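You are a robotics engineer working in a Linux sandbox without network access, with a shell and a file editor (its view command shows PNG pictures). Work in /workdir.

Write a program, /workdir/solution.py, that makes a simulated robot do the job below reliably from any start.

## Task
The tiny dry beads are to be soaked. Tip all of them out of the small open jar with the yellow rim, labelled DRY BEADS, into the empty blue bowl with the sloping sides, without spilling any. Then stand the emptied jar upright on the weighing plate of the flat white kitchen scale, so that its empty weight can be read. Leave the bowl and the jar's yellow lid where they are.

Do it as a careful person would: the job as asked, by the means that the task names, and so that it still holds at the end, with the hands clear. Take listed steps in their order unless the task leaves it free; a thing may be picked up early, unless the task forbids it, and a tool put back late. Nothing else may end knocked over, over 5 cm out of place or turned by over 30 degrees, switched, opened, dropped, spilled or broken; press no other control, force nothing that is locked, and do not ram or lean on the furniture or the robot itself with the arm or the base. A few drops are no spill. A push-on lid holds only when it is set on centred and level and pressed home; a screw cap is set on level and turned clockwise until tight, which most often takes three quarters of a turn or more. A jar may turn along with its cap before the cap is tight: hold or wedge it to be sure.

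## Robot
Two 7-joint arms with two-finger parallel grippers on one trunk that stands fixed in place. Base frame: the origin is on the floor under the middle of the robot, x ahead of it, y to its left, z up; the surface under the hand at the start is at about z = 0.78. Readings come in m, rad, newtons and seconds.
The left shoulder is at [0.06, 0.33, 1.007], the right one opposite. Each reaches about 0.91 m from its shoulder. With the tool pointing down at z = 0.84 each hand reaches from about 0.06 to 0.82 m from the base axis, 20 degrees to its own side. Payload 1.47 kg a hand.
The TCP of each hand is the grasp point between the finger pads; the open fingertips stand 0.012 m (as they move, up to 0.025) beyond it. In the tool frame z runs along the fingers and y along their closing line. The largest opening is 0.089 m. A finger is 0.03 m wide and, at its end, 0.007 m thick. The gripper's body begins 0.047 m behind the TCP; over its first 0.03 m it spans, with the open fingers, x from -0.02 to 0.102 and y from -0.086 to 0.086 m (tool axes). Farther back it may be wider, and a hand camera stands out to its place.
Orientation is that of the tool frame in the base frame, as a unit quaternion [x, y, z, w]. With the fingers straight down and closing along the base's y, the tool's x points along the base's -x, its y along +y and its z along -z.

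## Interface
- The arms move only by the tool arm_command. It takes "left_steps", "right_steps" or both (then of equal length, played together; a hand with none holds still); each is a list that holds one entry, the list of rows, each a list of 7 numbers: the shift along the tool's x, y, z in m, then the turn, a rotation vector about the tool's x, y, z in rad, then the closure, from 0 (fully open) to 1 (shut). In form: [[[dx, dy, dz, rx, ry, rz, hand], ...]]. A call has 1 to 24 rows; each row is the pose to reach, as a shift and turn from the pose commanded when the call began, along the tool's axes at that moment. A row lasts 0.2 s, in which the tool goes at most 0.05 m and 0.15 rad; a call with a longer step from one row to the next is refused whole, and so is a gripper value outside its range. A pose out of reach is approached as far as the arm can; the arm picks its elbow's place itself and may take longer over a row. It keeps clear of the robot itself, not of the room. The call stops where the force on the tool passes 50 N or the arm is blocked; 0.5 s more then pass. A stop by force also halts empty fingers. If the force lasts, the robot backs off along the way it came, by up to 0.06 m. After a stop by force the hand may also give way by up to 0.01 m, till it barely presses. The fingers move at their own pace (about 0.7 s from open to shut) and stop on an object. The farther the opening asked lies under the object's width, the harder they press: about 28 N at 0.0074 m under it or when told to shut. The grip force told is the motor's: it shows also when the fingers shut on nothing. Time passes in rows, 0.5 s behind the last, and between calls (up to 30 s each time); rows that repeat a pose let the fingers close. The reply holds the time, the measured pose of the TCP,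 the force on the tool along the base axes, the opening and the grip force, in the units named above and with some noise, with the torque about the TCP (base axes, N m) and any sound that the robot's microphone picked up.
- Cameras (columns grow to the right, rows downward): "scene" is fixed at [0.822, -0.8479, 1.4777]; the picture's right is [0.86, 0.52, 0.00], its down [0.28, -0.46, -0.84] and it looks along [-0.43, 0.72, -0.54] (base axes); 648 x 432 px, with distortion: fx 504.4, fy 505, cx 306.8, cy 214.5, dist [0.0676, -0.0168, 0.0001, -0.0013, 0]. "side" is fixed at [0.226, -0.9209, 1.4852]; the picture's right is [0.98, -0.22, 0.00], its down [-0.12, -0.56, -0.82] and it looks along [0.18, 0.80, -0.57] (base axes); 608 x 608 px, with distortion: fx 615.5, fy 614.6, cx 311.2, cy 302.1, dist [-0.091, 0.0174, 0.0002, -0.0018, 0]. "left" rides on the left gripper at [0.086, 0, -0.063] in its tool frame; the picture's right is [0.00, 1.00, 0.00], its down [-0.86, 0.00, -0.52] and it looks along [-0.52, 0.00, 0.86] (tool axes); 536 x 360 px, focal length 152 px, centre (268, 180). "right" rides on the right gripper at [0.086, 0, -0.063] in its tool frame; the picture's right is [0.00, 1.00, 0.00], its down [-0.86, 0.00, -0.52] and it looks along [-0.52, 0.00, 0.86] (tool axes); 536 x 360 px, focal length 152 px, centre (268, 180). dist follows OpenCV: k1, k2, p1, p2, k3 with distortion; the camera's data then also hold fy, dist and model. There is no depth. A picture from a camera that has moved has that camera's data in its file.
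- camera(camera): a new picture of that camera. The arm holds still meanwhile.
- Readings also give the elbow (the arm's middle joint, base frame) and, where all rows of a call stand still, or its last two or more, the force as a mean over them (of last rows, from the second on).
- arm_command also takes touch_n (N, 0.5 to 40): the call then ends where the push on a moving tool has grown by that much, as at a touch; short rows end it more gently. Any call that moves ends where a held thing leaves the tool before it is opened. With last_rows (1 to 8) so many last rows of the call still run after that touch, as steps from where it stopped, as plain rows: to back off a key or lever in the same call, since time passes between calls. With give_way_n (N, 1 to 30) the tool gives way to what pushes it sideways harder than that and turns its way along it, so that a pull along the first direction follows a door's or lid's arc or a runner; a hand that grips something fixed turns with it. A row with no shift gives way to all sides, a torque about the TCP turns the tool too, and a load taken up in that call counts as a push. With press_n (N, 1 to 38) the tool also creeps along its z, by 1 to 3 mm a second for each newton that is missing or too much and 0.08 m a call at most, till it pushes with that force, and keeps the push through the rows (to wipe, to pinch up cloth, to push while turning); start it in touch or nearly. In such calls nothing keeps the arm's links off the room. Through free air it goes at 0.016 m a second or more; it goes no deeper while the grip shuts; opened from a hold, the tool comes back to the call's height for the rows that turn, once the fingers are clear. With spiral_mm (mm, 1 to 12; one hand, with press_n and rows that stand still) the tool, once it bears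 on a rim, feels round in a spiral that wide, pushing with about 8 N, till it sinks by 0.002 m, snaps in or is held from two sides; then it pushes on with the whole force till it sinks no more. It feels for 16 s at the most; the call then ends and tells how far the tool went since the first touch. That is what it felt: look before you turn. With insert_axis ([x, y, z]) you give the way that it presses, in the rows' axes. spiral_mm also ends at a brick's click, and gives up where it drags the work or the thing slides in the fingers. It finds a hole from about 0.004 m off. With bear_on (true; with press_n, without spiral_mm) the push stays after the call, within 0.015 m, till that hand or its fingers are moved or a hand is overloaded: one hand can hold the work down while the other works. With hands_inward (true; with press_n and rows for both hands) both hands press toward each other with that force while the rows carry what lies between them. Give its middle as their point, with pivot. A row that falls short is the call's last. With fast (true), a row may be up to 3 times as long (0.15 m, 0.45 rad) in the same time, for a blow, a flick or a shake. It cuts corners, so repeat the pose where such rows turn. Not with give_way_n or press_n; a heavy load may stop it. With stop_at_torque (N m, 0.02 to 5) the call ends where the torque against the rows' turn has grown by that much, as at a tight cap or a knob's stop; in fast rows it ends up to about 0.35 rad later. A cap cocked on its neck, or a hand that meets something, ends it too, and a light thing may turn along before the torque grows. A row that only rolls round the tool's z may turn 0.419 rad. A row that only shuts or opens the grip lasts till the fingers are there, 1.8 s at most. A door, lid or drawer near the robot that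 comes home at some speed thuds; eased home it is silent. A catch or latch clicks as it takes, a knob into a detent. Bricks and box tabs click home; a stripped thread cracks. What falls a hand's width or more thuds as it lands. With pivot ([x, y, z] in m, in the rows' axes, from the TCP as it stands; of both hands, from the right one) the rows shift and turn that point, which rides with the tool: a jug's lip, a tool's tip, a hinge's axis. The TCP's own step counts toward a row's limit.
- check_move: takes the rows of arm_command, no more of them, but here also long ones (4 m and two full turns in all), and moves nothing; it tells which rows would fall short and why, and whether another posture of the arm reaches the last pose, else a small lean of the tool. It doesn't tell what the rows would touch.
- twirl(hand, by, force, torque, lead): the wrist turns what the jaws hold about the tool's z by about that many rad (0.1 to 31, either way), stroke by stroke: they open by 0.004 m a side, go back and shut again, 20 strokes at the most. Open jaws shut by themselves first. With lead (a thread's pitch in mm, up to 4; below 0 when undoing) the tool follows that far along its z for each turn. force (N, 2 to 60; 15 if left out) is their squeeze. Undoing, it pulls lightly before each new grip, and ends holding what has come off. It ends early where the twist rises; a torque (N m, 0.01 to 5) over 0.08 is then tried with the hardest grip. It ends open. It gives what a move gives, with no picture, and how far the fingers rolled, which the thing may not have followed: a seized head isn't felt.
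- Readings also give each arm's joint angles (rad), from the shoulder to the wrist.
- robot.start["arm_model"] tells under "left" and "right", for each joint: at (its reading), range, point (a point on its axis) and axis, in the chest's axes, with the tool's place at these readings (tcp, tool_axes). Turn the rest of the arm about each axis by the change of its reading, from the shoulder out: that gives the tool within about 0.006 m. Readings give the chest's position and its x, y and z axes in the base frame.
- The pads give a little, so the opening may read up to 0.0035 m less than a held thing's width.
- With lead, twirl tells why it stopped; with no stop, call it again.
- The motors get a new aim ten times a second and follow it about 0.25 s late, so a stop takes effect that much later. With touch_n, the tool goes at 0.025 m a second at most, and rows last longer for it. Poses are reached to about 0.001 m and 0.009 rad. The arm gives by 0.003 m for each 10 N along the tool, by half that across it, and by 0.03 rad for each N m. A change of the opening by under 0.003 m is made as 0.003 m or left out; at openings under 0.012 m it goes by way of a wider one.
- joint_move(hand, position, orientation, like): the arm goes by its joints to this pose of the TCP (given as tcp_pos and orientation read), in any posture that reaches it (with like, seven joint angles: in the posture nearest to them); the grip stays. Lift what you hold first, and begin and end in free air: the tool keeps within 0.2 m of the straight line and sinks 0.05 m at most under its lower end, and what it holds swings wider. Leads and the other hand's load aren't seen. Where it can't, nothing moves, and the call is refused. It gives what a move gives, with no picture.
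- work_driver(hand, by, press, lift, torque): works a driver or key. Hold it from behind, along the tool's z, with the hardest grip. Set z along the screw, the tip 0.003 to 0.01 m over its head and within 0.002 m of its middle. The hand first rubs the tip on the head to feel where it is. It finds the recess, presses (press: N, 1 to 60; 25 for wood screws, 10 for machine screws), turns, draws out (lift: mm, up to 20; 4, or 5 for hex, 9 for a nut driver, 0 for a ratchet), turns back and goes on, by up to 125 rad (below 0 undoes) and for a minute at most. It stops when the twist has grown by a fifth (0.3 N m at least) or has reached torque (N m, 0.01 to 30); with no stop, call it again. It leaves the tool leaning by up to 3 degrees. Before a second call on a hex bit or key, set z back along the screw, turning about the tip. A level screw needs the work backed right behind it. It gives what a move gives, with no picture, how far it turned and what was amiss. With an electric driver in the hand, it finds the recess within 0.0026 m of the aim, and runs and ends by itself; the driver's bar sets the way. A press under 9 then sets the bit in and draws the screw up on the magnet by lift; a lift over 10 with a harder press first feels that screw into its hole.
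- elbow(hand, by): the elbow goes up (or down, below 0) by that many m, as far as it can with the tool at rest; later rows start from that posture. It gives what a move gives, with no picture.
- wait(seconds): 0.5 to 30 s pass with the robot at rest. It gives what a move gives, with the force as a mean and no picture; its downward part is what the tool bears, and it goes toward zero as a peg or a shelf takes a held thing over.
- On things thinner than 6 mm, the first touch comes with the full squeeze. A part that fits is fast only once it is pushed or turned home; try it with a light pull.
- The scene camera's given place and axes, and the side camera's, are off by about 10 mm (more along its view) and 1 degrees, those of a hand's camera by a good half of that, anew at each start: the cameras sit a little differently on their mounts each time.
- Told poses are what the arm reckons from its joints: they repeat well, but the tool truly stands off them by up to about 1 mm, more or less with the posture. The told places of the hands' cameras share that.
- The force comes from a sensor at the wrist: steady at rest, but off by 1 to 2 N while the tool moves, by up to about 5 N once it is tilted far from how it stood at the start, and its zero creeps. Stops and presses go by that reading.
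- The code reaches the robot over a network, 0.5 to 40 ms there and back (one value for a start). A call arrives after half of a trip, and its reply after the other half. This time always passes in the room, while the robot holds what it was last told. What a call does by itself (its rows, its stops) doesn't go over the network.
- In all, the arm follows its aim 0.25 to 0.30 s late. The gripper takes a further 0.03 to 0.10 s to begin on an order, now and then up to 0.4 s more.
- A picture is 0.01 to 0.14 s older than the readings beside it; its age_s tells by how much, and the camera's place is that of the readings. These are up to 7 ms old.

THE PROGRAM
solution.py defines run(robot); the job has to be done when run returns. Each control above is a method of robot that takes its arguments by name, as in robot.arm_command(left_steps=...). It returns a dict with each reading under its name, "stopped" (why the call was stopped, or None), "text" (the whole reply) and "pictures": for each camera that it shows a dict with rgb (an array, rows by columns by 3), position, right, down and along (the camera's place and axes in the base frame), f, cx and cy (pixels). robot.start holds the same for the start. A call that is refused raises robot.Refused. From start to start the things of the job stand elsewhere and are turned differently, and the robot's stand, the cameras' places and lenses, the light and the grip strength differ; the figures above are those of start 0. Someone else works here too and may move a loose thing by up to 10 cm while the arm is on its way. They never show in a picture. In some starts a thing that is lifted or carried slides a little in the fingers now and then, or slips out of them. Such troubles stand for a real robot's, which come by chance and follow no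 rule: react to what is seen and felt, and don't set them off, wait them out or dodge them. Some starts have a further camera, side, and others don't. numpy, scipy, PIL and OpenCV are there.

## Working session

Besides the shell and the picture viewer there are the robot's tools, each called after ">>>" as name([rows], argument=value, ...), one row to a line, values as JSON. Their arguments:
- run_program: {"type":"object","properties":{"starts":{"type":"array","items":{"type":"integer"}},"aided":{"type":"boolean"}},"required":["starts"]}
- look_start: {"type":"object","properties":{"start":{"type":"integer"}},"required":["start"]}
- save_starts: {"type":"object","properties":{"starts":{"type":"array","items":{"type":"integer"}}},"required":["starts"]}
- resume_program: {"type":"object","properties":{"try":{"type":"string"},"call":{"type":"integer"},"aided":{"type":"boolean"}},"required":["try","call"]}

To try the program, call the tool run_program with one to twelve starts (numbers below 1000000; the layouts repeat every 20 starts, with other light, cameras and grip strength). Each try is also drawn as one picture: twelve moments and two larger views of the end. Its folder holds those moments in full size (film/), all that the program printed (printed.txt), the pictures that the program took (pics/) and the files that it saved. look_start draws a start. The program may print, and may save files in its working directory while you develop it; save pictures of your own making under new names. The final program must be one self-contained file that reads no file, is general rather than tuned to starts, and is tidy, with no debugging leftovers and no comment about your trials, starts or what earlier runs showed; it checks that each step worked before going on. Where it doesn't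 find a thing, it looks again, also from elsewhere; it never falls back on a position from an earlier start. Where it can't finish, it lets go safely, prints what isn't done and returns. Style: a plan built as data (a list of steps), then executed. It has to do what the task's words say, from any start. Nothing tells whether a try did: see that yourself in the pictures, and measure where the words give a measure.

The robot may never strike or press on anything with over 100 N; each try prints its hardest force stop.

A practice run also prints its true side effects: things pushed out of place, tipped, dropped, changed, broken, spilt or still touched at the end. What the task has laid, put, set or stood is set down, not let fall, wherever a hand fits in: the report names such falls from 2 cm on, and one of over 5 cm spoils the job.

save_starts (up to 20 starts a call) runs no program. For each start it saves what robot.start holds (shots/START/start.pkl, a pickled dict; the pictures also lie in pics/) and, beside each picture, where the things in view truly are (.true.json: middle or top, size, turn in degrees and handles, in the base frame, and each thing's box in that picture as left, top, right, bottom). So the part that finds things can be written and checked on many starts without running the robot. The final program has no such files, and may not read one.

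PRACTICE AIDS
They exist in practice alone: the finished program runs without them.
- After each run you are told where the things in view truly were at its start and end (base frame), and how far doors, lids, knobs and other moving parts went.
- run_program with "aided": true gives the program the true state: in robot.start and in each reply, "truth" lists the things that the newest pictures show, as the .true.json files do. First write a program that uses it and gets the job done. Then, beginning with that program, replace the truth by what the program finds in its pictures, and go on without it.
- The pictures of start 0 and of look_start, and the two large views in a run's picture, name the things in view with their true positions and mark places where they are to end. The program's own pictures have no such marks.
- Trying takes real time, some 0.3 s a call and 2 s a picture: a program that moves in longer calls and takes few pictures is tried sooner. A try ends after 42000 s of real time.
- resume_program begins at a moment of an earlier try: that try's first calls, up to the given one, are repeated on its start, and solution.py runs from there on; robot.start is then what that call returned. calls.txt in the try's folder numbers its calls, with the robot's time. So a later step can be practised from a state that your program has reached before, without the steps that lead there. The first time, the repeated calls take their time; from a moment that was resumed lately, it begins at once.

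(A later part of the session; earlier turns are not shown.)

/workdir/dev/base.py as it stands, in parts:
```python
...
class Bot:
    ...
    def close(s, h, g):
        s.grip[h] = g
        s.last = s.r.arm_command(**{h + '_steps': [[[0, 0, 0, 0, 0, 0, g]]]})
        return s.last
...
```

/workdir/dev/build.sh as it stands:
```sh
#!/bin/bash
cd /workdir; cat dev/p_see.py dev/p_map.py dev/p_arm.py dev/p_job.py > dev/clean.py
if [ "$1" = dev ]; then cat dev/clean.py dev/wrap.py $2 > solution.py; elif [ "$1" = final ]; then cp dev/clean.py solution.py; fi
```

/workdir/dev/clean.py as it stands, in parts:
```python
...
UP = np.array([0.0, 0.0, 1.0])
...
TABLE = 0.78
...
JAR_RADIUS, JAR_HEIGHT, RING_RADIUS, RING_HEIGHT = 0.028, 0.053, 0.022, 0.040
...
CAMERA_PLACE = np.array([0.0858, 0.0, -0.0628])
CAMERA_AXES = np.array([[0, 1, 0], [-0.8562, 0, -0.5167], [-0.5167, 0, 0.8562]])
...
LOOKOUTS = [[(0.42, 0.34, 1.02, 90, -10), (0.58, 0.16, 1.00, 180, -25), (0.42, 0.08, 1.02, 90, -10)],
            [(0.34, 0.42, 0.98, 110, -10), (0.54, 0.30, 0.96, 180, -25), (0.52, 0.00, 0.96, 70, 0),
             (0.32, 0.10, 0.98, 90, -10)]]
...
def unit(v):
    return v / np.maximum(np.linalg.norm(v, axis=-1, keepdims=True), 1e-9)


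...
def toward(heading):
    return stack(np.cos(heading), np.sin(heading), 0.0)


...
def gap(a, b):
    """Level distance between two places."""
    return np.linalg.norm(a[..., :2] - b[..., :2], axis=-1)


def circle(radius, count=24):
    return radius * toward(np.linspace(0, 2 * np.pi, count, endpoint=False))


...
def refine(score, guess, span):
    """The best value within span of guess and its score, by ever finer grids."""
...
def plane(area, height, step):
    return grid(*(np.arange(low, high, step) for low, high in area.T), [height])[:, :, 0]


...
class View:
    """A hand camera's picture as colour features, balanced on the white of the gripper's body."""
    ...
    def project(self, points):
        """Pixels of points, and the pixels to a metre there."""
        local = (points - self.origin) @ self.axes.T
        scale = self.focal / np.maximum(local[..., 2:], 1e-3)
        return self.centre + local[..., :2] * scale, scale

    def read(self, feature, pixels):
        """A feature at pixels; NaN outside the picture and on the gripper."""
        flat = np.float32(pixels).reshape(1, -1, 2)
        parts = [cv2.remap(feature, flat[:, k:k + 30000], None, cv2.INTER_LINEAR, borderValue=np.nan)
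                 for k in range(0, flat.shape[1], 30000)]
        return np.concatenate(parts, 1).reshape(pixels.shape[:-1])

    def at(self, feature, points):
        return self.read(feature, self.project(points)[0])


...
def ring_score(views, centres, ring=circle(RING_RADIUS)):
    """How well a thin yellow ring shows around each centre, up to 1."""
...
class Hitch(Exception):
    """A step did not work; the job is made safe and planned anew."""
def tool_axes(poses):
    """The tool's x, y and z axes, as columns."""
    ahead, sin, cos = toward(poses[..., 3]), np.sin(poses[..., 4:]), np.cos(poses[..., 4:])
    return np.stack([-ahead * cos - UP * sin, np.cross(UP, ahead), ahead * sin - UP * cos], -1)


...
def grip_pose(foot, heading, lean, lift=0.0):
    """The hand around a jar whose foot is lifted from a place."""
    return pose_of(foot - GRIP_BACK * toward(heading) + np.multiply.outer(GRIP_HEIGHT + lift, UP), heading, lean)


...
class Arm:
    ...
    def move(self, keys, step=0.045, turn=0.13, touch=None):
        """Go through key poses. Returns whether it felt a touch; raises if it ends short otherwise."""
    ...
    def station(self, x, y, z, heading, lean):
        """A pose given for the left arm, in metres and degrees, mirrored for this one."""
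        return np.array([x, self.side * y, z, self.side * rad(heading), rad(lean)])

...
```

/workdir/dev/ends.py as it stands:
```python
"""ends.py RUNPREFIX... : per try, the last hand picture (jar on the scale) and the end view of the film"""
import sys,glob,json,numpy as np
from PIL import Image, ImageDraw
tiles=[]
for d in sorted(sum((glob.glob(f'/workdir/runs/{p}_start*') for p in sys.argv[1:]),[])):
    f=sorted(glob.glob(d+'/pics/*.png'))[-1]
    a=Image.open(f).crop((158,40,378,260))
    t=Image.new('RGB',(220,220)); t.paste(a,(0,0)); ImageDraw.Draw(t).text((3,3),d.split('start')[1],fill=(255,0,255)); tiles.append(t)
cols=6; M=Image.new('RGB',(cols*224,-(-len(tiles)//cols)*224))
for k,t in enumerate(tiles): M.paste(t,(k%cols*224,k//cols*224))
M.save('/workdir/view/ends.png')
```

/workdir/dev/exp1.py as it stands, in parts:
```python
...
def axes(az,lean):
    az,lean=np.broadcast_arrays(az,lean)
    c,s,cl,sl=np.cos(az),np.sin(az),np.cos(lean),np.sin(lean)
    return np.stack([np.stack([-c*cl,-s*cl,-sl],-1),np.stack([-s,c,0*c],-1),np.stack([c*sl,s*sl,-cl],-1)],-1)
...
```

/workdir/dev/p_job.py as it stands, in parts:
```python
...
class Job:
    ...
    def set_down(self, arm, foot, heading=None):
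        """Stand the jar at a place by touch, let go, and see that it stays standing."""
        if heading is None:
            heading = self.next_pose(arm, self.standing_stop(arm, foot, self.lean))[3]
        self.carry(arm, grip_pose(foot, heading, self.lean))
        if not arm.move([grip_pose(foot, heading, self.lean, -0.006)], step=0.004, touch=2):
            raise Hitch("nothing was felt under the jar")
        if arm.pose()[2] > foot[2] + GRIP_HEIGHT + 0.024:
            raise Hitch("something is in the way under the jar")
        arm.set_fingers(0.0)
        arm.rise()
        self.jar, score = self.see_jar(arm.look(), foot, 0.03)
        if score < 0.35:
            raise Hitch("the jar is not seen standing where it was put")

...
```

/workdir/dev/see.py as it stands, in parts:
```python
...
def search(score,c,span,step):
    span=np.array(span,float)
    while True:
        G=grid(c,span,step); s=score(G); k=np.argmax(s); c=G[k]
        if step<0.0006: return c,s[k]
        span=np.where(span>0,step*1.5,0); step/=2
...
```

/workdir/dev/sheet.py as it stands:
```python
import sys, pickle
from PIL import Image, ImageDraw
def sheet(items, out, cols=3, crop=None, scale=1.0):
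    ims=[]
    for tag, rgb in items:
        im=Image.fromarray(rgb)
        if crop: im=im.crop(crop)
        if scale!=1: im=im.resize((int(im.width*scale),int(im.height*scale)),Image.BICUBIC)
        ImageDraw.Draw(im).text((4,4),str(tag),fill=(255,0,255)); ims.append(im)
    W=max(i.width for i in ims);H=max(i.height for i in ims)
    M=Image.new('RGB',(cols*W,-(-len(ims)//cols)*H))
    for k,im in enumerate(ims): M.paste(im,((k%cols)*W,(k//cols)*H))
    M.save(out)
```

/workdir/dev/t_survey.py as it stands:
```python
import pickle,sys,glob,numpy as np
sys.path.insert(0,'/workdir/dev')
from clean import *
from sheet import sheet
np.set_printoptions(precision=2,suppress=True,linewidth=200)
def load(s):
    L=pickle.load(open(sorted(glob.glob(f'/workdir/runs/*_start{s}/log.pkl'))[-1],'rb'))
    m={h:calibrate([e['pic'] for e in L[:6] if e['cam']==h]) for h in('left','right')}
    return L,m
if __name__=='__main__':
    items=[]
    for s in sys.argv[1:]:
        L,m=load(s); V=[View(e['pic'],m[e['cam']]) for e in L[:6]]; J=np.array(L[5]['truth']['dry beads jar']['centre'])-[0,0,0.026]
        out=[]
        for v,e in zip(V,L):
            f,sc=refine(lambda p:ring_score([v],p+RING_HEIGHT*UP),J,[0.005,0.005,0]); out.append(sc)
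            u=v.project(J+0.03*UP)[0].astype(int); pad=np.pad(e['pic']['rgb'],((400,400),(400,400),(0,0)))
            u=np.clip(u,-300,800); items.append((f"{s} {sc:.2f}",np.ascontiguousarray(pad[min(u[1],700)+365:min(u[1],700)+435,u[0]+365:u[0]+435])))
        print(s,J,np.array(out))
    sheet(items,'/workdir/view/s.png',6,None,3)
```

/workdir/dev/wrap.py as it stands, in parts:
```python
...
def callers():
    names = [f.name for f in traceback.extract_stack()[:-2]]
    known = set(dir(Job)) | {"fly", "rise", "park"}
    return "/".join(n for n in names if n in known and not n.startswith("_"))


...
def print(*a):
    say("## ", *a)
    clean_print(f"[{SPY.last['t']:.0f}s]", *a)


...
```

```bash
cd /workdir && cat > dev/inject.py <<'EOF'


# ================= fault injection (development only) =================
import os, re
CASES = ["jar_after_survey", "jar_after_look1", "jar_after_look3", "bowl", "scale", "bump", "mid_pour", "survey_fails"]
FIRED = []


def case():
    for k in range(1000):
        try:
            os.close(os.open(f"/tmp/inject_{k}", os.O_CREAT | os.O_EXCL))
            return CASES[k % len(CASES)]
        except FileExistsError:
            pass


def once(name):
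    if CASE == name and not FIRED:
        FIRED.append(name)
        print("INJECT", name)
        return True


def patch(owner, name):
    def deco(f):
        old = getattr(owner, name)
        def new(*a, **k):
            return f(old, *a, **k)
        new.__name__ = name
        setattr(owner, name, new)
    return deco


@patch(Job, "pick_up")
def _(old, self, arm, *a):
    if once("jar_after_survey"):
        self.jar = self.jar + [0.06, -0.075, 0]
    if once("bowl"):
        self.bowl = self.bowl + 0.07 * unit((self.jar - self.bowl) * [1, 1, 0])
    if once("scale"):
        self.scale = self.scale + [-0.05, -0.05, 0.2]
    return old(self, arm, *a)


@patch(Job, "see_jar")
def _(old, self, view, place, reach):
    foot, score = old(self, view, place, reach)
    if reach == 0.14 and once("jar_after_look1"):
        FIRED.append(foot + [0.0, 0.012, 0])
        return foot + [0.0, 0.012, 0], score
    return foot, score


@patch(Job, "close_in")
def _(old, self, arm, heading):
    ok = old(self, arm, heading)
    if ok and once("jar_after_look3"):
        self.jar = self.jar - 0.06 * toward(heading)
        arm.move([grip_pose(self.jar, heading, self.lean, 0.05)])
    return ok


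@patch(Arm, "move")
def _(old, self, keys, step=0.045, turn=0.13, touch=None):
    if turn == 0.09 and "weigh" in callers() and once("bump"):
        old(self, keys[:len(keys) // 3], step, turn)
        raise Hitch("pretended bump")
    if turn == 0.05 and once("mid_pour"):
        raise Hitch("pretended stop")
    return old(self, keys, step, turn, touch)


@patch(Job, "take_stock")
def _(old, self, pictures):
    return "pretended thing" if once("survey_fails") else old(self, pictures)


logged_run = run


def run(robot):
    global CASE
    CASE = case()
    logged_run(robot)
EOF
rm -f /tmp/inject_*; dev/build.sh dev dev/inject.py
```

```text
(no output)
```

>>> run_program(starts=[162,163,164,165,166,167,168,169], aided=true)

```text
start 162: the program ran to its end; ended at 124 s after 67 calls; force stops 0; side effects: none; picture: runs/018_start162/film.png
truly, at the start (base frame, m): dry beads jar middle [0.312, -0.269, 0.806], turned -118.0 degrees; soaking bowl middle [0.435, 0.008, 0.81], turned -152.0 degrees; kitchen scale pan top [0.768, 0.078, 0.798], turned -90.0 degrees; dry beads jar lid middle [0.43, -0.3, 0.786], turned -90.0 degrees
truly, at the end (base frame, m): dry beads jar middle [0.769, 0.077, 0.824], turned -34.0 degrees; soaking bowl middle [0.435, 0.008, 0.81], turned -152.0 degrees; kitchen scale pan top [0.768, 0.078, 0.798], turned -90.0 degrees; dry beads jar lid middle [0.43, -0.3, 0.786], turned -90.0 degrees
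truly, parts that move: kitchen scale tare button slides from 0 (shut) to 2 (open) mm: -0 at the start, -0 to -0 on the way, -0 at the end; top craft drawer unit drawer slides from 0 (shut) to 365 (open) mm: 0 at the start, 0 to 0 on the way, 0 at the end
[41s] INJECT jar_after_survey
[124s] Done: the beads are in the bowl, the jar is on the scale.

start 163: the program ran to its end; ended at 176 s after 88 calls; force stops 0; side effects: none; picture: runs/018_start163/film.png
truly, at the start (base frame, m): dry beads jar middle [0.237, -0.078, 0.806], turned -161.0 degrees; soaking bowl middle [0.361, 0.216, 0.81], turned 28.0 degrees; kitchen scale pan top [0.687, 0.19, 0.798], turned -90.0 degrees; bead bowl middle [0.609, -0.14, 0.808], turned -90.0 degrees; spoon middle [0.474, -0.14, 0.789], turned -82.0 degrees; dry beads jar lid middle [0.38, -0.25, 0.786], turned -90.0 degrees; kitchen scale tare button middle [0.583, 0.135, 0.799], slid to -0.0 (shut 0.0, open 0.002)
truly, at the end (base frame, m): dry beads jar middle [0.689, 0.19, 0.824], turned 12.0 degrees; soaking bowl middle [0.361, 0.216, 0.81], turned 28.0 degrees; kitchen scale pan top [0.687, 0.19, 0.798], turned -90.0 degrees; orange tape liner middle [0.586, -0.501, 0.79], its own corners [[0.531, -0.479, 0.79], [0.535, -0.53, 0.79], [0.64, -0.522, 0.79], [0.636, -0.471, 0.79]], 100% lying open; gift card middle [0.66, 0.53, 0.871], turned -86.0 degrees; phone middle [0.599, -0.499, 0.785], turned -86.0 degrees; dry beads jar lid middle [0.38, -0.25, 0.786], turned -90.0 degrees
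truly, parts that move: kitchen scale tare button slides from 0 (shut) to 2 (open) mm: -0 at the start, -0 to -0 on the way, -0 at the end; top craft drawer unit drawer slides from 0 (shut) to 365 (open) mm: 0 at the start, 0 to 0 on the way, 0 at the end; dial turns from 0 (shut) to 355 (open) degrees: 0 at the start, 0 to 0 on the way, 0 at the end
[54s] INJECT jar_after_look3
[60s] Could not pick up the jar: the fingers did not close on the jar.
[176s] Done: the beads are in the bowl, the jar is on the scale.

start 164: the program ran to its end; ended at 124 s after 67 calls; force stops 0; side effects: none; picture: runs/018_start164/film.png
truly, at the start (base frame, m): dry beads jar middle [0.276, 0.007, 0.806], turned -21.0 degrees; soaking bowl middle [0.335, -0.15, 0.81], turned -90.0 degrees; kitchen scale pan top [0.738, 0.14, 0.798], turned -90.0 degrees; dry beads jar lid middle [0.43, -0.3, 0.786], turned -90.0 degrees; spoon middle [0.525, -0.19, 0.789], turned -82.0 degrees; kitchen scale tare button middle [0.634, 0.085, 0.799], slid to -0.0 (shut 0.0, open 0.002)
truly, at the end (base frame, m): dry beads jar middle [0.739, 0.143, 0.824], turned 114.0 degrees; soaking bowl middle [0.335, -0.15, 0.81], turned -90.0 degrees; kitchen scale pan top [0.738, 0.14, 0.798], turned -90.0 degrees; dry beads jar lid middle [0.43, -0.3, 0.786], turned -90.0 degrees
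truly, parts that move: kitchen scale tare button slides from 0 (shut) to 2 (open) mm: -0 at the start, -0 to -0 on the way, -0 at the end; dial turns from 0 (shut) to 355 (open) degrees: 0 at the start, 0 to 0 on the way, 0 at the end; top craft drawer unit drawer slides from 0 (shut) to 365 (open) mm: 0 at the start, 0 to 0 on the way, 0 at the end
[35s] INJECT bowl
[124s] Done: the beads are in the bowl, the jar is on the scale.

start 165: the program ran to its end; ended at 171 s after 94 calls; force stops 0; side effects: none; picture: runs/018_start165/film.png
truly, at the start (base frame, m): dry beads jar middle [0.483, -0.326, 0.806], turned 141.0 degrees; soaking bowl middle [0.404, 0.097, 0.81], turned -146.0 degrees; kitchen scale pan top [0.801, 0.19, 0.798], turned -90.0 degrees; dry beads jar lid middle [0.43, -0.25, 0.786], turned -90.0 degrees; spoon middle [0.588, -0.14, 0.789], turned -82.0 degrees
truly, at the end (base frame, m): dry beads jar middle [0.8, 0.191, 0.824], turned 171.0 degrees; soaking bowl middle [0.404, 0.097, 0.81], turned -146.0 degrees; kitchen scale pan top [0.801, 0.19, 0.798], turned -90.0 degrees; dry beads jar lid middle [0.43, -0.25, 0.786], turned -90.0 degrees
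truly, parts that move: kitchen scale tare button slides from 0 (shut) to 2 (open) mm: -0 at the start, -0 to -0 on the way, -0 at the end; dial turns from 0 (shut) to 355 (open) degrees: 0 at the start, 0 to 0 on the way, 0 at the end; top craft drawer unit drawer slides from 0 (shut) to 365 (open) mm: 0 at the start, 0 to 0 on the way, 0 at the end; phone power key slides from 0 (shut) to 0 (open) mm: -0 at the start, -0 to -0 on the way, -0 at the end
[30s] INJECT survey_fails
[171s] Done: the beads are in the bowl, the jar is on the scale.

start 166: the program ran to its end; ended at 249 s after 128 calls; force stops 0; side effects: none; picture: runs/018_start166/film.png
truly, at the start (base frame, m): dry beads jar middle [0.475, -0.232, 0.806], turned -116.0 degrees; soaking bowl middle [0.412, 0.098, 0.81], turned -32.0 degrees; kitchen scale pan top [0.834, 0.09, 0.798], turned -90.0 degrees; dry beads jar lid middle [0.43, -0.35, 0.786], turned -90.0 degrees; spoon middle [0.621, -0.24, 0.789], turned -82.0 degrees
truly, at the end (base frame, m): dry beads jar middle [0.836, 0.091, 0.824], turned 156.0 degrees; soaking bowl middle [0.412, 0.098, 0.81], turned -32.0 degrees; kitchen scale pan top [0.834, 0.09, 0.798], turned -90.0 degrees; dry beads jar lid middle [0.43, -0.35, 0.786], turned -90.0 degrees
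truly, parts that move: kitchen scale tare button slides from 0 (shut) to 2 (open) mm: -0 at the start, -0 to -0 on the way, -0 at the end; dial turns from 0 (shut) to 355 (open) degrees: 0 at the start, 0 to 0 on the way, 0 at the end; phone power key slides from 0 (shut) to 0 (open) mm: -0 at the start, -0 to -0 on the way, -0 at the end; top craft drawer unit drawer slides from 0 (shut) to 365 (open) mm: 0 at the start, 0 to 0 on the way, 0 at the end
[124s] INJECT bump
[126s] Could not stand the jar on the scale: pretended bump.
[249s] Done: the beads are in the bowl, the jar is on the scale.

start 167: the program ran to its end; ended at 128 s after 71 calls; force stops 0; side effects: none; picture: runs/018_start167/film.png
truly, at the start (base frame, m): dry beads jar middle [0.386, -0.226, 0.806], turned 42.0 degrees; soaking bowl middle [0.545, 0.113, 0.81], turned -131.0 degrees; kitchen scale pan top [0.818, 0.041, 0.798], turned -90.0 degrees; dry beads jar lid middle [0.48, -0.35, 0.786], turned -90.0 degrees
truly, at the end (base frame, m): dry beads jar middle [0.817, 0.042, 0.824], turned 143.0 degrees; soaking bowl middle [0.545, 0.113, 0.81], turned -131.0 degrees; kitchen scale pan top [0.818, 0.041, 0.798], turned -90.0 degrees; dry beads jar lid middle [0.48, -0.35, 0.786], turned -90.0 degrees
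truly, parts that move: kitchen scale tare button slides from 0 (shut) to 2 (open) mm: -0 at the start, -0 to -0 on the way, -0 at the end; dial turns from 0 (shut) to 355 (open) degrees: 0 at the start, 0 to 0 on the way, 0 at the end; top craft drawer unit drawer slides from 0 (shut) to 365 (open) mm: 0 at the start, 0 to 0 on the way, 0 at the end
[55s] INJECT jar_after_look1
[128s] Done: the beads are in the bowl, the jar is on the scale.

start 168: the program ran to its end; ended at 254 s after 138 calls; force stops 0; side effects: none; picture: runs/018_start168/film.png
truly, at the start (base frame, m): dry beads jar middle [0.32, 0.004, 0.806], turned 46.0 degrees; soaking bowl middle [0.422, 0.192, 0.81], turned 135.0 degrees; kitchen scale pan top [0.821, 0.19, 0.798], turned -90.0 degrees
truly, at the end (base frame, m): dry beads jar middle [0.824, 0.192, 0.824], turned 131.0 degrees; soaking bowl middle [0.422, 0.192, 0.81], turned 135.0 degrees; kitchen scale pan top [0.821, 0.19, 0.798], turned -90.0 degrees; dry beads jar lid middle [0.43, -0.25, 0.786], turned -90.0 degrees
truly, parts that move: kitchen scale tare button slides from 0 (shut) to 2 (open) mm: -0 at the start, -0 to -0 on the way, -0 at the end; dial turns from 0 (shut) to 355 (open) degrees: 0 at the start, 0 to 0 on the way, 0 at the end; rubber roll turns from 0 (shut) to 360 (open) degrees: 0 at the start, 0 to 0 on the way, 0 at the end; top craft drawer unit drawer slides from 0 (shut) to 365 (open) mm: 0 at the start, 0 to 0 on the way, 0 at the end
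[61s] INJECT mid_pour
[61s] Could not tip the beads into the bowl: pretended stop.
[254s] Done: the beads are in the bowl, the jar is on the scale.

start 169: the program ran to its end; ended at 121 s after 64 calls; force stops 0; side effects: none; picture: runs/018_start169/film.png
truly, at the start (base frame, m): dry beads jar middle [0.336, -0.244, 0.806], turned -134.0 degrees; soaking bowl middle [0.427, 0.035, 0.81], turned -95.0 degrees; kitchen scale pan top [0.768, 0.184, 0.798], turned -90.0 degrees; dry beads jar lid middle [0.43, -0.3, 0.786], turned -90.0 degrees; spoon middle [0.555, -0.146, 0.789], turned -82.0 degrees
truly, at the end (base frame, m): dry beads jar middle [0.768, 0.183, 0.824], turned -69.0 degrees; soaking bowl middle [0.427, 0.035, 0.81], turned -95.0 degrees; kitchen scale pan top [0.768, 0.184, 0.798], turned -90.0 degrees; dry beads jar lid middle [0.43, -0.3, 0.786], turned -90.0 degrees
truly, parts that move: kitchen scale tare button slides from 0 (shut) to 2 (open) mm: -0 at the start, -0 to -0 on the way, -0 at the end; dial turns from 0 (shut) to 355 (open) degrees: 0 at the start, 0 to 0 on the way, 0 at the end; top craft drawer unit drawer slides from 0 (shut) to 365 (open) mm: 0 at the start, 0 to 0 on the way, 0 at the end
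[43s] INJECT scale
[120s] Done: the beads are in the bowl, the jar is on the scale.
```

```bash
cd /workdir && python3 dev/digest.py 018; python3 dev/ends.py 017 018; grep -n "INJECT" -A14 runs/018_start168/trace.txt | cut -c1-190; grep -n "plan \[" runs/018_start16[68]/trace.txt | cut -c1-260
```

```text
018_start162 jar 0.40/0.77/0.61/0.91/0.88 bowl 0.80/0.45 scale 0.81/0.76 beads [0.493, 0.0] ease 0.95 slide 2 | plan ll
018_start163 jar 0.34/0.80/0.56/0.95/0.96 bowl 0.66/0.37 scale 0.72/0.77 beads [0.597, 0.0] ease 0.53 slide 2 | plan ll; plan ll
018_start164 jar 0.40/0.56/0.67/0.82/0.69 bowl 0.69/0.47 scale 0.79/0.79 beads [0.507, 0.0] ease 0.54 slide 1 | plan rr
018_start165 jar 0.17/0.53/0.57/0.76/0.88 bowl 0.69/0.39 scale 0.77/0.89 beads [0.483, 0.0] ease 0.67 slide 1 | plan rrl
018_start166 jar 0.21/0.60/0.00/0.84/0.92 bowl 0.72/0.31 scale 0.79/0.86 beads [0.5, 0.0] ease 0.60 slide 3 | plan rrl; plan l; MOVED dry beads jar [0.611, -0.01, 0.806] [0.552, 0.009, 0.806] tilt 0
018_start167 jar 0.16/0.64/0.84/0.86/0.74 bowl 0.74/0.49 scale 0.75/0.69 beads [0.616, 0.0] ease 0.66 slide 2 | plan ll
018_start168 jar 0.14/0.14/0.52/0.76/0.68 bowl 0.71/0.46 scale 0.76/0.85 beads [0.566, 0.0] ease 0.65 slide 1 | plan rrl; plan rrl
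018_start169 jar 0.24/0.75/0.43/0.85/0.90 bowl 0.75/0.28 scale 0.83/0.54 beads [0.648, 0.0] ease 0.57 slide 14 | plan ll
47:##  INJECT mid_pour
48-##  Could not tip the beads into the bowl: pretended stop.
49- 37   64.9 r  let_go: [0.396 0.213 0.912] hd -38 ln 42 w 0.0548 ease 0.65 rel [-1.37  -0.116  8.007] tilt 1 
50- 38   68.3 r  let_go/set_down/carry: [0.454 0.02  0.837] hd 0 ln 42 w 0.0548 ease 0.80 rel [-1.905  0.201  8.818] tilt 0 
51- 39   70.5 r  let_go/set_down: [0.455 0.02  0.811] hd 0 ln 42 w 0.0548 ease 0.79 rel [-2.405  0.645  8.236] tilt 0 STOP stopped in row 8 (right hand): the force on the tool changed by as 
52- 40   71.7 r  let_go/set_down: [0.455 0.02  0.811] hd 0 ln 42 w 0.0888 ease 0.79  
53- 41   73.2 r  let_go/set_down/rise: [0.455 0.02  0.93 ] hd 0 ln 42 w 0.0888 ease 0.99  
54- 42        PIC 12 right let_go/set_down
55-             spot_jars [0.46  0.021 0.78 ] err [-2.167 -0.167] scores 0.86
56- 43   76.6 r  survey/fly: [ 0.419 -0.339  1.02 ] hd -90 ln -10 w 0.0888 ease 2.70  
57- 44        PIC 13 right survey
58- 45   79.9 r  survey/fly: [ 0.581 -0.16   1.   ] hd -180 ln -25 w 0.0888 ease 1.11  
59- 46        PIC 14 right survey
60- 47   83.1 r  survey/fly: [ 0.42  -0.081  1.019] hd -90 ln -10 w 0.0888 ease 2.32  
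61- 48        PIC 15 right survey
runs/018_start166/trace.txt:27:             plan [('pick up the ', 'r'), ('tip the bead', 'r'), ('stand the ja', 'r'), ('pick up the ', 'l'), ('stand the ja', 'l'), ('confirm that', 'l')]
runs/018_start166/trace.txt:116:             plan [('pick up the ', 'l'), ('stand the ja', 'l'), ('confirm that', 'l')]
runs/018_start168/trace.txt:24:             plan [('pick up the ', 'r'), ('tip the bead', 'r'), ('stand the ja', 'r'), ('pick up the ', 'l'), ('stand the ja', 'l'), ('confirm that', 'l')]
runs/018_start168/trace.txt:106:             plan [('pick up the ', 'r'), ('tip the bead', 'r'), ('stand the ja', 'r'), ('pick up the ', 'l'), ('stand the ja', 'l'), ('confirm that', 'l')]
```

View /workdir/view/ends.png

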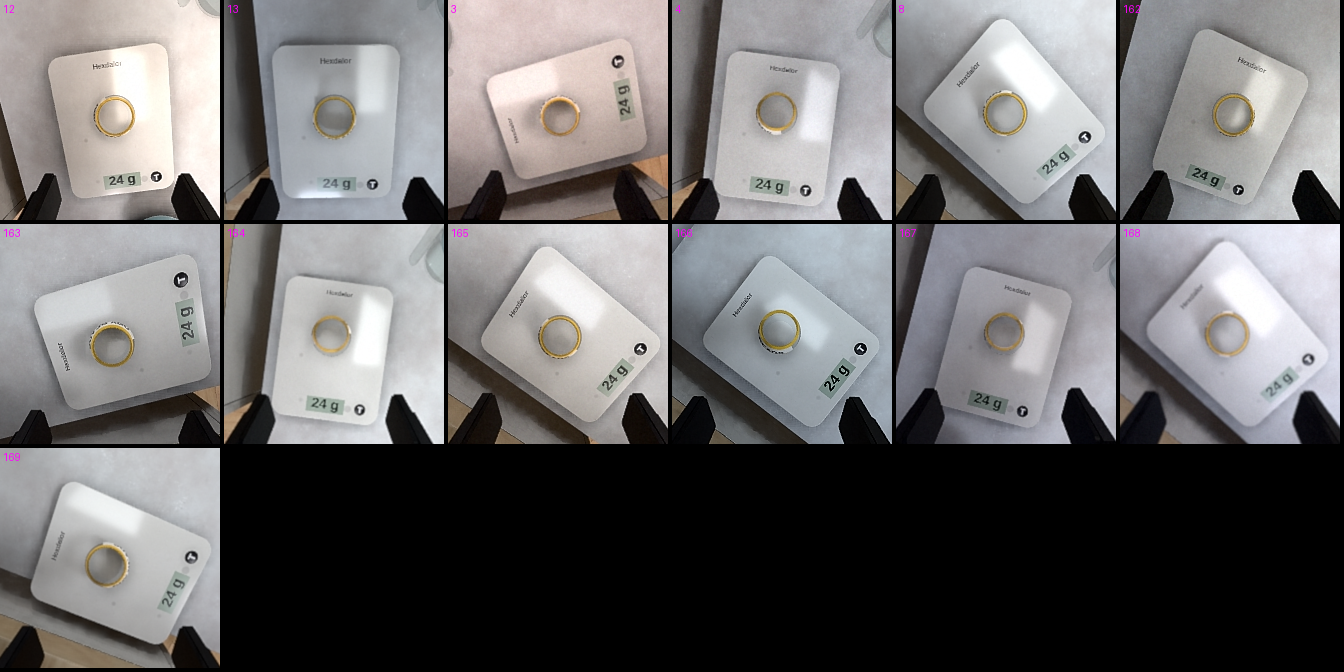

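```bash
cd /workdir && sed -n 116,140p runs/018_start166/trace.txt | cut -c1-150; echo; sed -n 70,106p runs/018_start168/trace.txt | grep -v "survey/fly" | cut -c1-150
```

```text
             plan [('pick up the ', 'l'), ('stand the ja', 'l'), ('confirm that', 'l')]
 94  187.8 r  pick_up/give_room/park/fly: [ 0.479 -0.33   0.962] hd -99 ln 0 w 0.0888 ease 2.02  
 95  191.4 r  pick_up/give_room/park/fly: [ 0.289 -0.558  1.079] hd -150 ln 0 w 0.0888 ease 2.92  
 96  192.4 r elbow pick_up/give_room/park/fly: [ 0.289 -0.558  1.079] hd -150 ln 0 w 0.0888 ease 2.92   right hand out of reach, approached as far as 
 97  195.9 l  pick_up/close_in/fly: [0.479 0.326 0.958] hd 74 ln 0 w 0.0888 ease 2.02  
 98  199.0 l  pick_up/close_in/fly: [ 0.606 -0.01   0.93 ] hd 23 ln 42 w 0.0888 ease 1.63  
 99        PIC 25 left pick_up/close_in
             spot_jars [ 0.61  -0.011  0.78 ] err [-1.333 -1.167] scores 0.95 0.14 0.14 0.14
!! MOVED dry beads jar [0.611, -0.01, 0.806] [0.552, 0.009, 0.806] tilt 0
100  201.2 l  pick_up/close_in: [ 0.605 -0.013  0.891] hd 23 ln 42 w 0.0888 ease 1.52  
101        PIC 26 left pick_up/close_in
             spot_jars [ 0.613 -0.019  0.78 ] err [ 61.167 -27.917] scores 0.00
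102  202.3 l  pick_up/close_in/fly/rise: [ 0.605 -0.012  0.93 ] hd 23 ln 42 w 0.0888 ease 1.63  
103  203.1 l  pick_up/close_in/fly: [ 0.605 -0.013  0.93 ] hd 22 ln 42 w 0.0888 ease 1.63  
104        PIC 27 left pick_up/close_in
             spot_jars [0.552 0.009 0.78 ] err [-0.417  0.417] scores 0.77 0.15 0.15 0.14
105  205.8 l  pick_up/close_in/fly: [0.552 0.004 0.93 ] hd 90 ln 32 w 0.0888 ease 0.64  
106        PIC 28 left pick_up/close_in
             spot_jars [0.552 0.007 0.78 ] err [ 0.083 -1.75 ] scores 0.96 0.20 0.18 0.13
107  208.0 l  pick_up/close_in: [0.552 0.003 0.892] hd 90 ln 32 w 0.0888 ease 0.87  
108        PIC 29 left pick_up/close_in
             spot_jars [0.552 0.008 0.78 ] err [ 0.083 -0.667] scores 0.95
109  209.7 l  pick_up/close_in: [0.552 0.003 0.862] hd 90 ln 32 w 0.0888 ease 1.00  
110        PIC 30 left pick_up/close_in
             spot_jars [0.552 0.008 0.78 ] err [-0.25  -1.167] scores 0.91

             spot_scale [ 0.719  0.135 -0.001] 0.78 err [ 1.142 -0.296]
             spot_jars [ 1.018 -0.538  0.78 ] err [ 555.833 -559.167] scores 0.14 0.09 0.08 0.08
 56  102.4 l  survey/take_stock/look_over/give_room/park/fly: [0.292 0.559 1.079] hd 150 ln -0 w 0.0888 ease 2.95  
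 57  107.0 r  survey/take_stock/look_over/fly: [ 0.659 -0.311  0.931] hd -128 ln 20 w 0.0888 ease 0.95  
 58        PIC 19 right survey/take_stock/look_over
             spot_jars [ 0.645 -0.345  0.78 ] err [ 183.    -366.417] scores 0.14 0.13 0.13 0.08
 59  108.9 r  survey/take_stock/look_over/fly: [ 0.672 -0.328  0.929] hd -113 ln 20 w 0.0888 ease 0.98  
 60        PIC 20 right survey/take_stock/look_over
             spot_jars [ 0.676 -0.354  0.78 ] err [ 213.583 -375.083] scores 0.19 0.16 0.14 0.13
 62        PIC 21 right survey
 64        PIC 22 right survey
 67        PIC 23 right survey
 70        PIC 24 right survey
 71  127.0 r  survey/give_room/park/fly: [ 0.291 -0.56   1.08 ] hd -150 ln -0 w 0.0888 ease 2.95  
 73        PIC 25 left survey
 75        PIC 26 left survey
 77        PIC 27 left survey
 80        PIC 28 left survey
             spot_bowl [0.423 0.192 0.839] 0.73 err [1.167 0.167]
             spot_scale [0.719 0.135 0.003] 0.76 err [1.11  0.258]
             spot_jars [0.462 0.022 0.78 ] err [-0.083  0.5  ] scores 0.41 0.08 0.07 0.07
 81  149.9 l  survey/take_stock/look_over/fly: [ 0.462 -0.037  0.929] hd 90 ln 20 w 0.0888 ease 2.36  
 82  150.8 l elbow survey/take_stock/look_over/fly: [ 0.462 -0.037  0.929] hd 90 ln 20 w 0.0888 ease 2.36   left hand out of reach, approached as far 
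 83        PIC 29 left survey/take_stock/look_over
             spot_jars [0.461 0.021 0.78 ] err [-0.583 -0.5  ] scores 0.55 0.10 0.09 0.05
             plan [('pick up the ', 'r'), ('tip the bead', 'r'), ('stand the ja', 'r'), ('pick up the ', 'l'), ('stand the ja', 'l'), ('confirm that',
```

```bash
cd /workdir && cat > /tmp/t.py <<'EOF'
import sys; sys.path.insert(0,'/workdir/dev')
from t_survey import *
items=[]
for s,a in ((168,13),(167,0),(165,0),(160,0),(152,0)):
    L,m=load(s); L=L[a:a+6]; V=[View(e['pic'],m[e['cam']]) for e in L]; J=np.array(L[5]['truth']['dry beads jar']['centre'])-[0,0,0.026]
    out=[]
    for v,e in zip(V,L):
        f,sc=refine(lambda p:ring_score([v],p+RING_HEIGHT*UP),J,[0.005,0.005,0]); out.append(sc)
        u=v.project(J+0.03*UP)[0].astype(int); pad=np.pad(e['pic']['rgb'],((400,400),(400,400),(0,0)))
        u=np.clip(u,-300,700); items.append((f"{s} {sc:.2f}",np.ascontiguousarray(pad[u[1]+365:u[1]+435,u[0]+365:u[0]+435]) if u[1]<320 else np.zeros((70,70,3),np.uint8)))
    print(s,J,np.array(out), refine(lambda p:ring_score(V,p+RING_HEIGHT*UP),J,[0.005,0.005,0])[1])
sheet(items,'/workdir/view/s.png',6,None,3)
EOF
python3 /tmp/t.py
```

```text
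168 [0.46 0.02 0.78] [ 0.    0.    0.15  0.    0.   -0.07] 0.03535155951976776
167 [ 0.39 -0.23  0.78] [0.16 0.48 0.27 0.   0.15 0.  ] 0.15552020072937012
165 [ 0.48 -0.33  0.78] [0.06 0.   0.21 0.   0.11 0.  ] 0.09405453130602837
160 [ 0.4  -0.46  0.78] [0.22 0.37 0.18 0.   0.   0.  ] 0.29194817109541454
152 [ 0.33 -0.35  0.78] [0.27 0.   0.31 0.   0.07 0.  ] 0.18678769198330966
```

View /workdir/view/s.png

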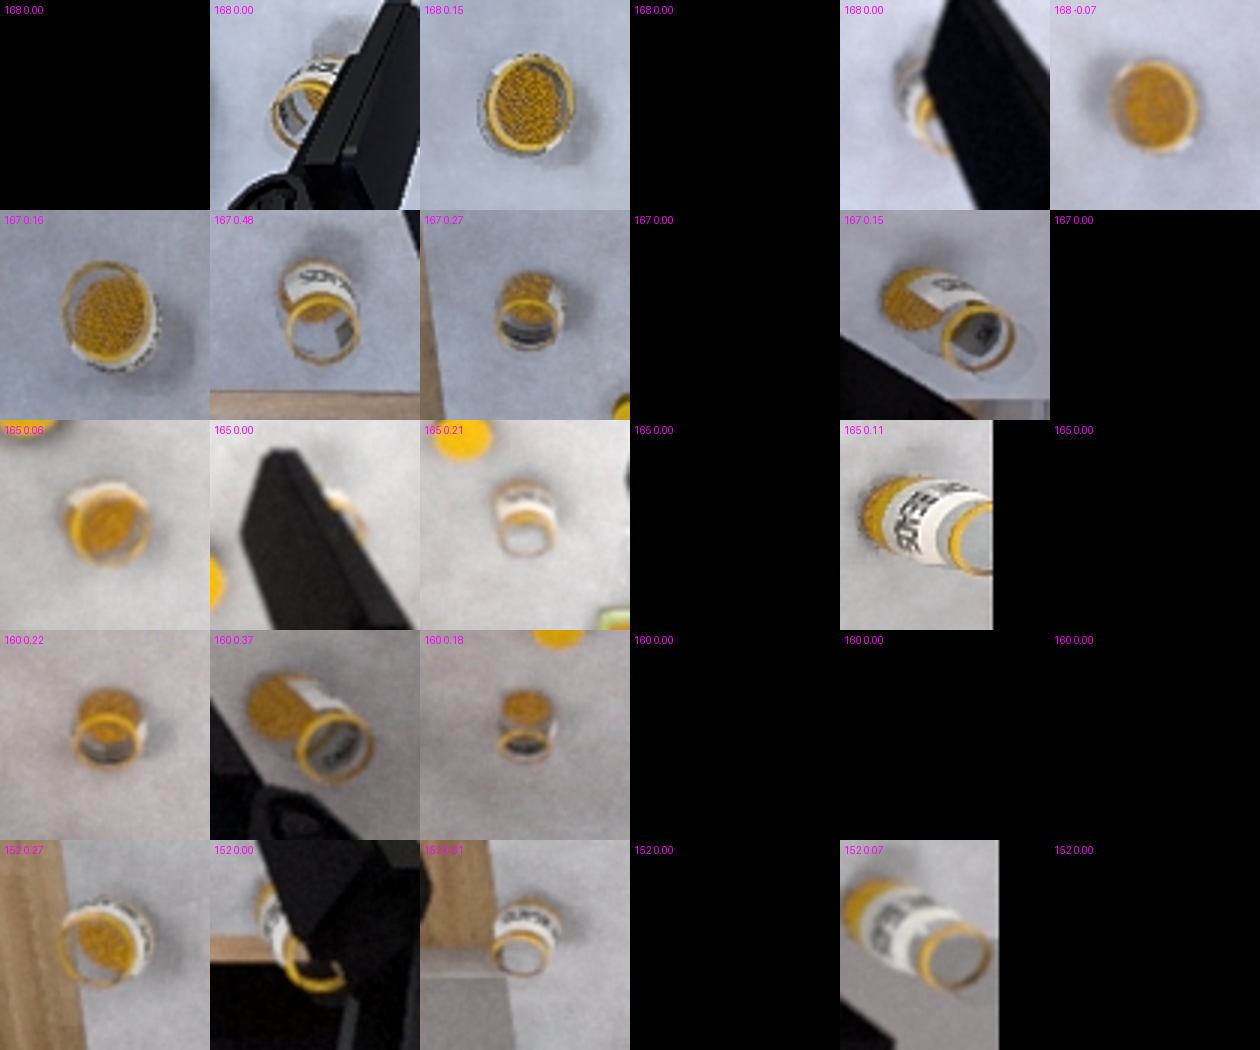

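```bash
cd /workdir && cat > dev/t_cover.py <<'EOF'
import sys; sys.path.insert(0,'/workdir/dev')
from t_survey import *
from PIL import Image, ImageDraw
class R: start={}
def fake(side,look):
    a=Arm(R,'x',side); p=a.station(*look); A=tool_axes(p); ax=CAMERA_AXES@A.T
    return View(dict(position=p[:3]+A@CAMERA_PLACE,right=ax[0],down=ax[1],along=ax[2],f=152.,cx=268.,cy=180.,rgb=np.full((360,536,3),128,np.uint8)),np.zeros(6))
P=plane(np.array([[0.18,-0.62],[0.90,0.32]]),TABLE+RING_HEIGHT,0.01)
def quality(v):
    vis=np.isfinite(v.at(v.light,P[...,None,:]+circle(0.028,12))).mean(-1)
    slant=np.degrees(np.arctan2(gap(P,v.origin),v.origin[2]-P[...,2])); depth=((P-v.origin)@v.axes[2])
    q=np.interp(slant,[0,10,25,50,62,70],[0,0.1,1,1,0.5,0])*np.clip(0.27/np.maximum(depth,0.05),0,1)**2
    return q*vis**2,vis
def cover(looks):
    Q=[quality(fake(s,l)) for s in(-1,1) for l in looks]
    return sum(q for q,v in Q)/np.maximum(sum(v for q,v in Q),2)
def pic(c):
    im=Image.fromarray(cv2.applyColorMap(np.uint8(np.clip(c,0,1)*255),cv2.COLORMAP_JET)[::-1,::-1,::-1]).resize((c.shape[1]*5,c.shape[0]*5),Image.NEAREST); d=ImageDraw.Draw(im)
    for x in np.arange(0.2,0.9,0.1): d.text((2,(0.9-x)*500-5),f"{x:.1f}")
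    for y in np.arange(-0.6,0.31,0.1): d.text(((0.32-y)*500-10,2),f"{y:.1f}")
    return np.array(im)
if __name__=='__main__':
    sets=[LOOKOUTS[0],LOOKOUTS[0]+LOOKOUTS[1]]+[eval(a) for a in sys.argv[1:]]
    sheet([('',pic(cover(s))) for s in sets],'/workdir/view/s.png',3)
EOF
python3 dev/t_cover.py
```

```text
(no output)
```

View /workdir/view/s.png

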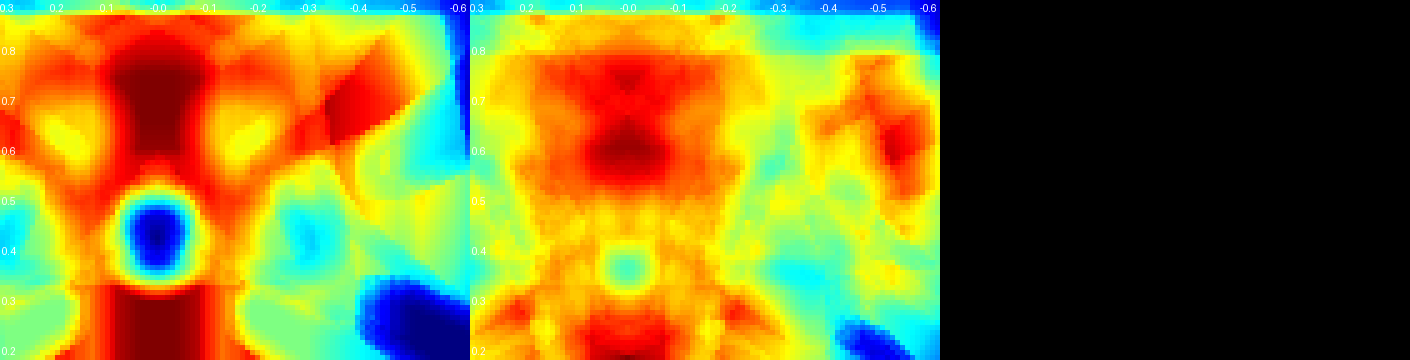

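```bash
cd /workdir && cat > /tmp/t2.py <<'EOF'
import glob,re,numpy as np
out=[]
for d in sorted(glob.glob('/workdir/runs/01[2-8]_start*')):
    for l in open(d+'/trace.txt'):
        m=re.match(r'\s*(\d+)\s+([\d.]+) (\w)\s+(\S*set_down): \[(.*?)\] hd (-?\d+) ln (-?\d+).*rel \[(.*?)\] tilt (\d+) STOP',l)
        if m:
            z=float(m[5].split()[2]); base=0.798 if 'weigh' in m[4] else 0.78
            out.append((round((z-base-0.032)*1000),d[-3:],m[4][:5],int(m[6])%360,int(m[7]),int(m[9]),np.array(m[8].split(),float).round().tolist()))
out.sort(); print(len(out)); [print(o) for o in out[:8]+out[-12:]]
print([ (o[0],o[3],o[4]) for o in out if o[2]=='weigh' and 10<o[3]<48])
EOF
python3 /tmp/t2.py; cat dev/slides.py | head -30; python3 dev/slides.py 013 014 015 016 018 2>/dev/null | head -50 | cut -c1-200
```

```text
43
(-1, '141', 'set_d', 330, 42, 0, [-2.0, 0.0, 8.0])
(-1, '163', 'weigh', 53, 42, 0, [-3.0, -1.0, 9.0])
(-1, '168', 'let_g', 0, 42, 0, [-2.0, 1.0, 8.0])
(0, '141', 'weigh', 15, 42, 0, [-1.0, -0.0, 8.0])
(0, '146', 'weigh', 315, 42, 0, [-2.0, 0.0, 9.0])
(0, '147', 'weigh', 315, 42, 0, [-3.0, 1.0, 10.0])
(0, '148', 'weigh', 315, 42, 0, [1.0, 0.0, 6.0])
(0, '149', 'weigh', 30, 42, 0, [-1.0, 0.0, 8.0])
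(1, 'rt4', 'weigh', 60, 42, 0, [-1.0, -1.0, 9.0])
(1, 't12', 'weigh', 308, 42, 0, [-0.0, 1.0, 8.0])
(2, '145', 'weigh', 30, 42, 7, [-3.0, -0.0, 9.0])
(2, 'rt3', 'weigh', 52, 42, 3, [5.0, -0.0, 5.0])
(6, '161', 'weigh', 323, 42, 0, [2.0, -0.0, 12.0])
(7, '158', 'weigh', 0, 42, 9, [1.0, -0.0, 13.0])
(8, '143', 'weigh', 53, 42, 5, [8.0, 0.0, 8.0])
(8, '144', 'weigh', 8, 42, 2, [4.0, 0.0, 13.0])
(9, '142', 'weigh', 285, 42, 5, [8.0, -1.0, 11.0])
(11, '159', 'weigh', 307, 42, 5, [8.0, 1.0, 13.0])
(11, '160', 'weigh', 353, 42, 7, [8.0, -0.0, 12.0])
(15, '169', 'weigh', 37, 42, 11, [11.0, 0.0, 13.0])
[(0, 15, 42), (0, 30, 42), (0, 15, 42), (0, 30, 32), (0, 30, 42), (0, 23, 32), (1, 37, 42), (2, 30, 42), (15, 37, 42)]
import sys,glob,re,numpy as np
for d in sorted(sum((glob.glob(f'/workdir/runs/{p}_start*') for p in sys.argv[1:]),[])):
    prev=None; ev=[]
    for l in open(d+'/trace.txt'):
        m=re.match(r'\s*(\d+)\s+([\d.]+) (\w) (.*?): \[(.*?)\] hd \S+ ln (\S+) w (\S+) ease ([\d.-]+)(?: rel \[(.*?)\] tilt (\d+))?',l)
        if not m: continue
        if not m[9]:
            if 'left the tool' in l: ev.append(f"OUT@{float(m[2])-t0:.0f}s")
            prev=None; continue
        r=np.array(m[9].split(),float); a=np.radians(42); down=r[0]*np.sin(a)+r[2]*np.cos(a); fwd=-r[0]*np.cos(a)+r[2]*np.sin(a); tw=float(m[10])-(42-float(m[6]))
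        if prev is None: t0=float(m[2]); ev.append(f"[grip d{down:.0f} f{fwd:.0f}]"); prev=r
        elif np.linalg.norm(r-prev)>2.5: ev.append(f"{float(m[2])-t0:.0f}s {m[4].split('/')[-1].strip()} d{down:.0f} f{fwd:.0f} t{tw:.0f} w{float(m[7])*1000:.0f}"); prev=r
    if any('s ' in e or 'OUT' in e for e in ev): print(d[-3:],' '.join(e+';' for e in ev))
125 [grip d6 f8]; 4s carry d11 f9 t2 w54; 11s carry d17 f5 t7 w54; 38s pour d20 f6 t11 w54; [grip d3 f13];
126 [grip d5 f6]; 15s aim d6 f8 t0 w55; OUT@45s; [grip d5 f6];
127 [grip d5 f6]; 4s carry d15 f6 t1 w54;
129 [grip d5 f6]; 47s carry d7 f3 t3 w54;
130 [grip d5 f7]; 3s carry d7 f4 t2 w54; 18s pour d8 f8 t1 w54; 39s carry d12 f2 t4 w54; 42s carry d14 f-0 t11 w54;
131 [grip d5 f6]; 44s carry d8 f6 t3 w54;
135 [grip d6 f5]; 14s aim d9 f5 t-4 w54; 44s carry d12 f2 t5 w54; 48s carry d14 f-0 t9 w54;
137 [grip d2 f8]; [grip d5 f9]; 18s pour d7 f11 t0 w54;
138 [grip d5 f5]; 15s aim d7 f8 t-1 w54;
140 [grip d5 f7]; 16s carry d5 f9 t1 w54; 48s carry d10 f4 t0 w53; 58s carry d12 f2 t2 w53;
142 [grip d5 f7]; 4s carry d9 f6 t3 w54; 32s carry d12 f3 t2 w53; 35s carry d14 f1 t6 w53;
143 [grip d5 f6]; 8s aim d8 f7 t0 w54; 22s pour d4 f9 t4 w54; 35s carry d7 f5 t3 w54; 42s carry d11 f-1 t5 w54;
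144 [grip d5 f7]; 27s pour d6 f10 t3 w54; 32s carry d10 f6 t2 w54; 37s carry d12 f4 t2 w54;
145 [grip d6 f7]; 4s carry d9 f3 t2 w54; 19s pour d5 f8 t3 w54;
151 [grip d6 f8]; OUT@3s; [grip d5 f10]; 15s pour d5 f7 t0 w55; 27s pour d6 f10 t0 w55;
156 [grip d5 f8]; 18s pour d7 f10 t0 w55;
157 [grip d3 f9]; [grip d5 f4]; 33s carry d8 f2 t3 w54; OUT@36s; [grip d5 f3];
158 [grip d5 f8]; 25s pour d4 f11 t5 w54; 33s pour d8 f10 t9 w54; 40s carry d9 f8 t9 w54;
159 [grip d5 f6]; 10s carry d6 f9 t1 w54; 12s aim d12 f5 t-1 w54; 34s pour d14 f3 t2 w54;
160 [grip d5 f8]; OUT@3s; [grip d4 f9]; 15s carry d11 f4 t5 w54; 41s pour d14 f1 t8 w54;
161 [grip d6 f6]; 6s carry d8 f10 t1 w54; 31s pour d11 f7 t0 w54;
166 [grip d6 f8]; 34s carry d6 f11 t1 w54; [grip d6 f6]; [grip d4 f8];
169 [grip d5 f8]; 5s carry d10 f3 t3 w54; 7s aim d13 f1 t-6 w54; 28s pour d16 f2 t-9 w54;
```

```bash
cd /workdir && python3 - <<'EOF'
s=open('dev/p_job.py').read()
s=s.replace("self.lean, -0.006)], step=0.004, touch=2):","self.lean, -0.010)], step=0.004, touch=2):")
s=s.replace("GRIP_HEIGHT + 0.024:","GRIP_HEIGHT + 0.03:")
open('dev/p_job.py','w').write(s)
EOF
dev/build.sh && python3 - <<'EOF'
import ast,re,collections
src=open('/workdir/dev/clean.py').read(); t=ast.parse(src)
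names=set()
for n in ast.walk(t):
    if isinstance(n,(ast.FunctionDef,ast.ClassDef)): names.add(n.name)
    if isinstance(n,ast.Name) and isinstance(n.ctx,ast.Store): names.add(n.id)
    if isinstance(n,ast.Attribute) and isinstance(n.ctx,ast.Store): names.add(n.attr)
print('used once:',[n for n in names if len(re.findall(r'\b'+n+r'\b',src))<2])
print('long:',[(i+1,len(l)) for i,l in enumerate(src.split('\n')) if len(l)>116], len(src.split('\n')))
print([l for l in src.split('\n') if re.search(r'start|trial|tr(y|ies)\b|debug|truth',l,re.I) and ('#' in l or '"""' in l)])
EOF
```

```text
used once: ['JAR_HEIGHT', 'run']
long: [(891, 119)] 892
['# ---------------------------------------------------------------- geometry']
```

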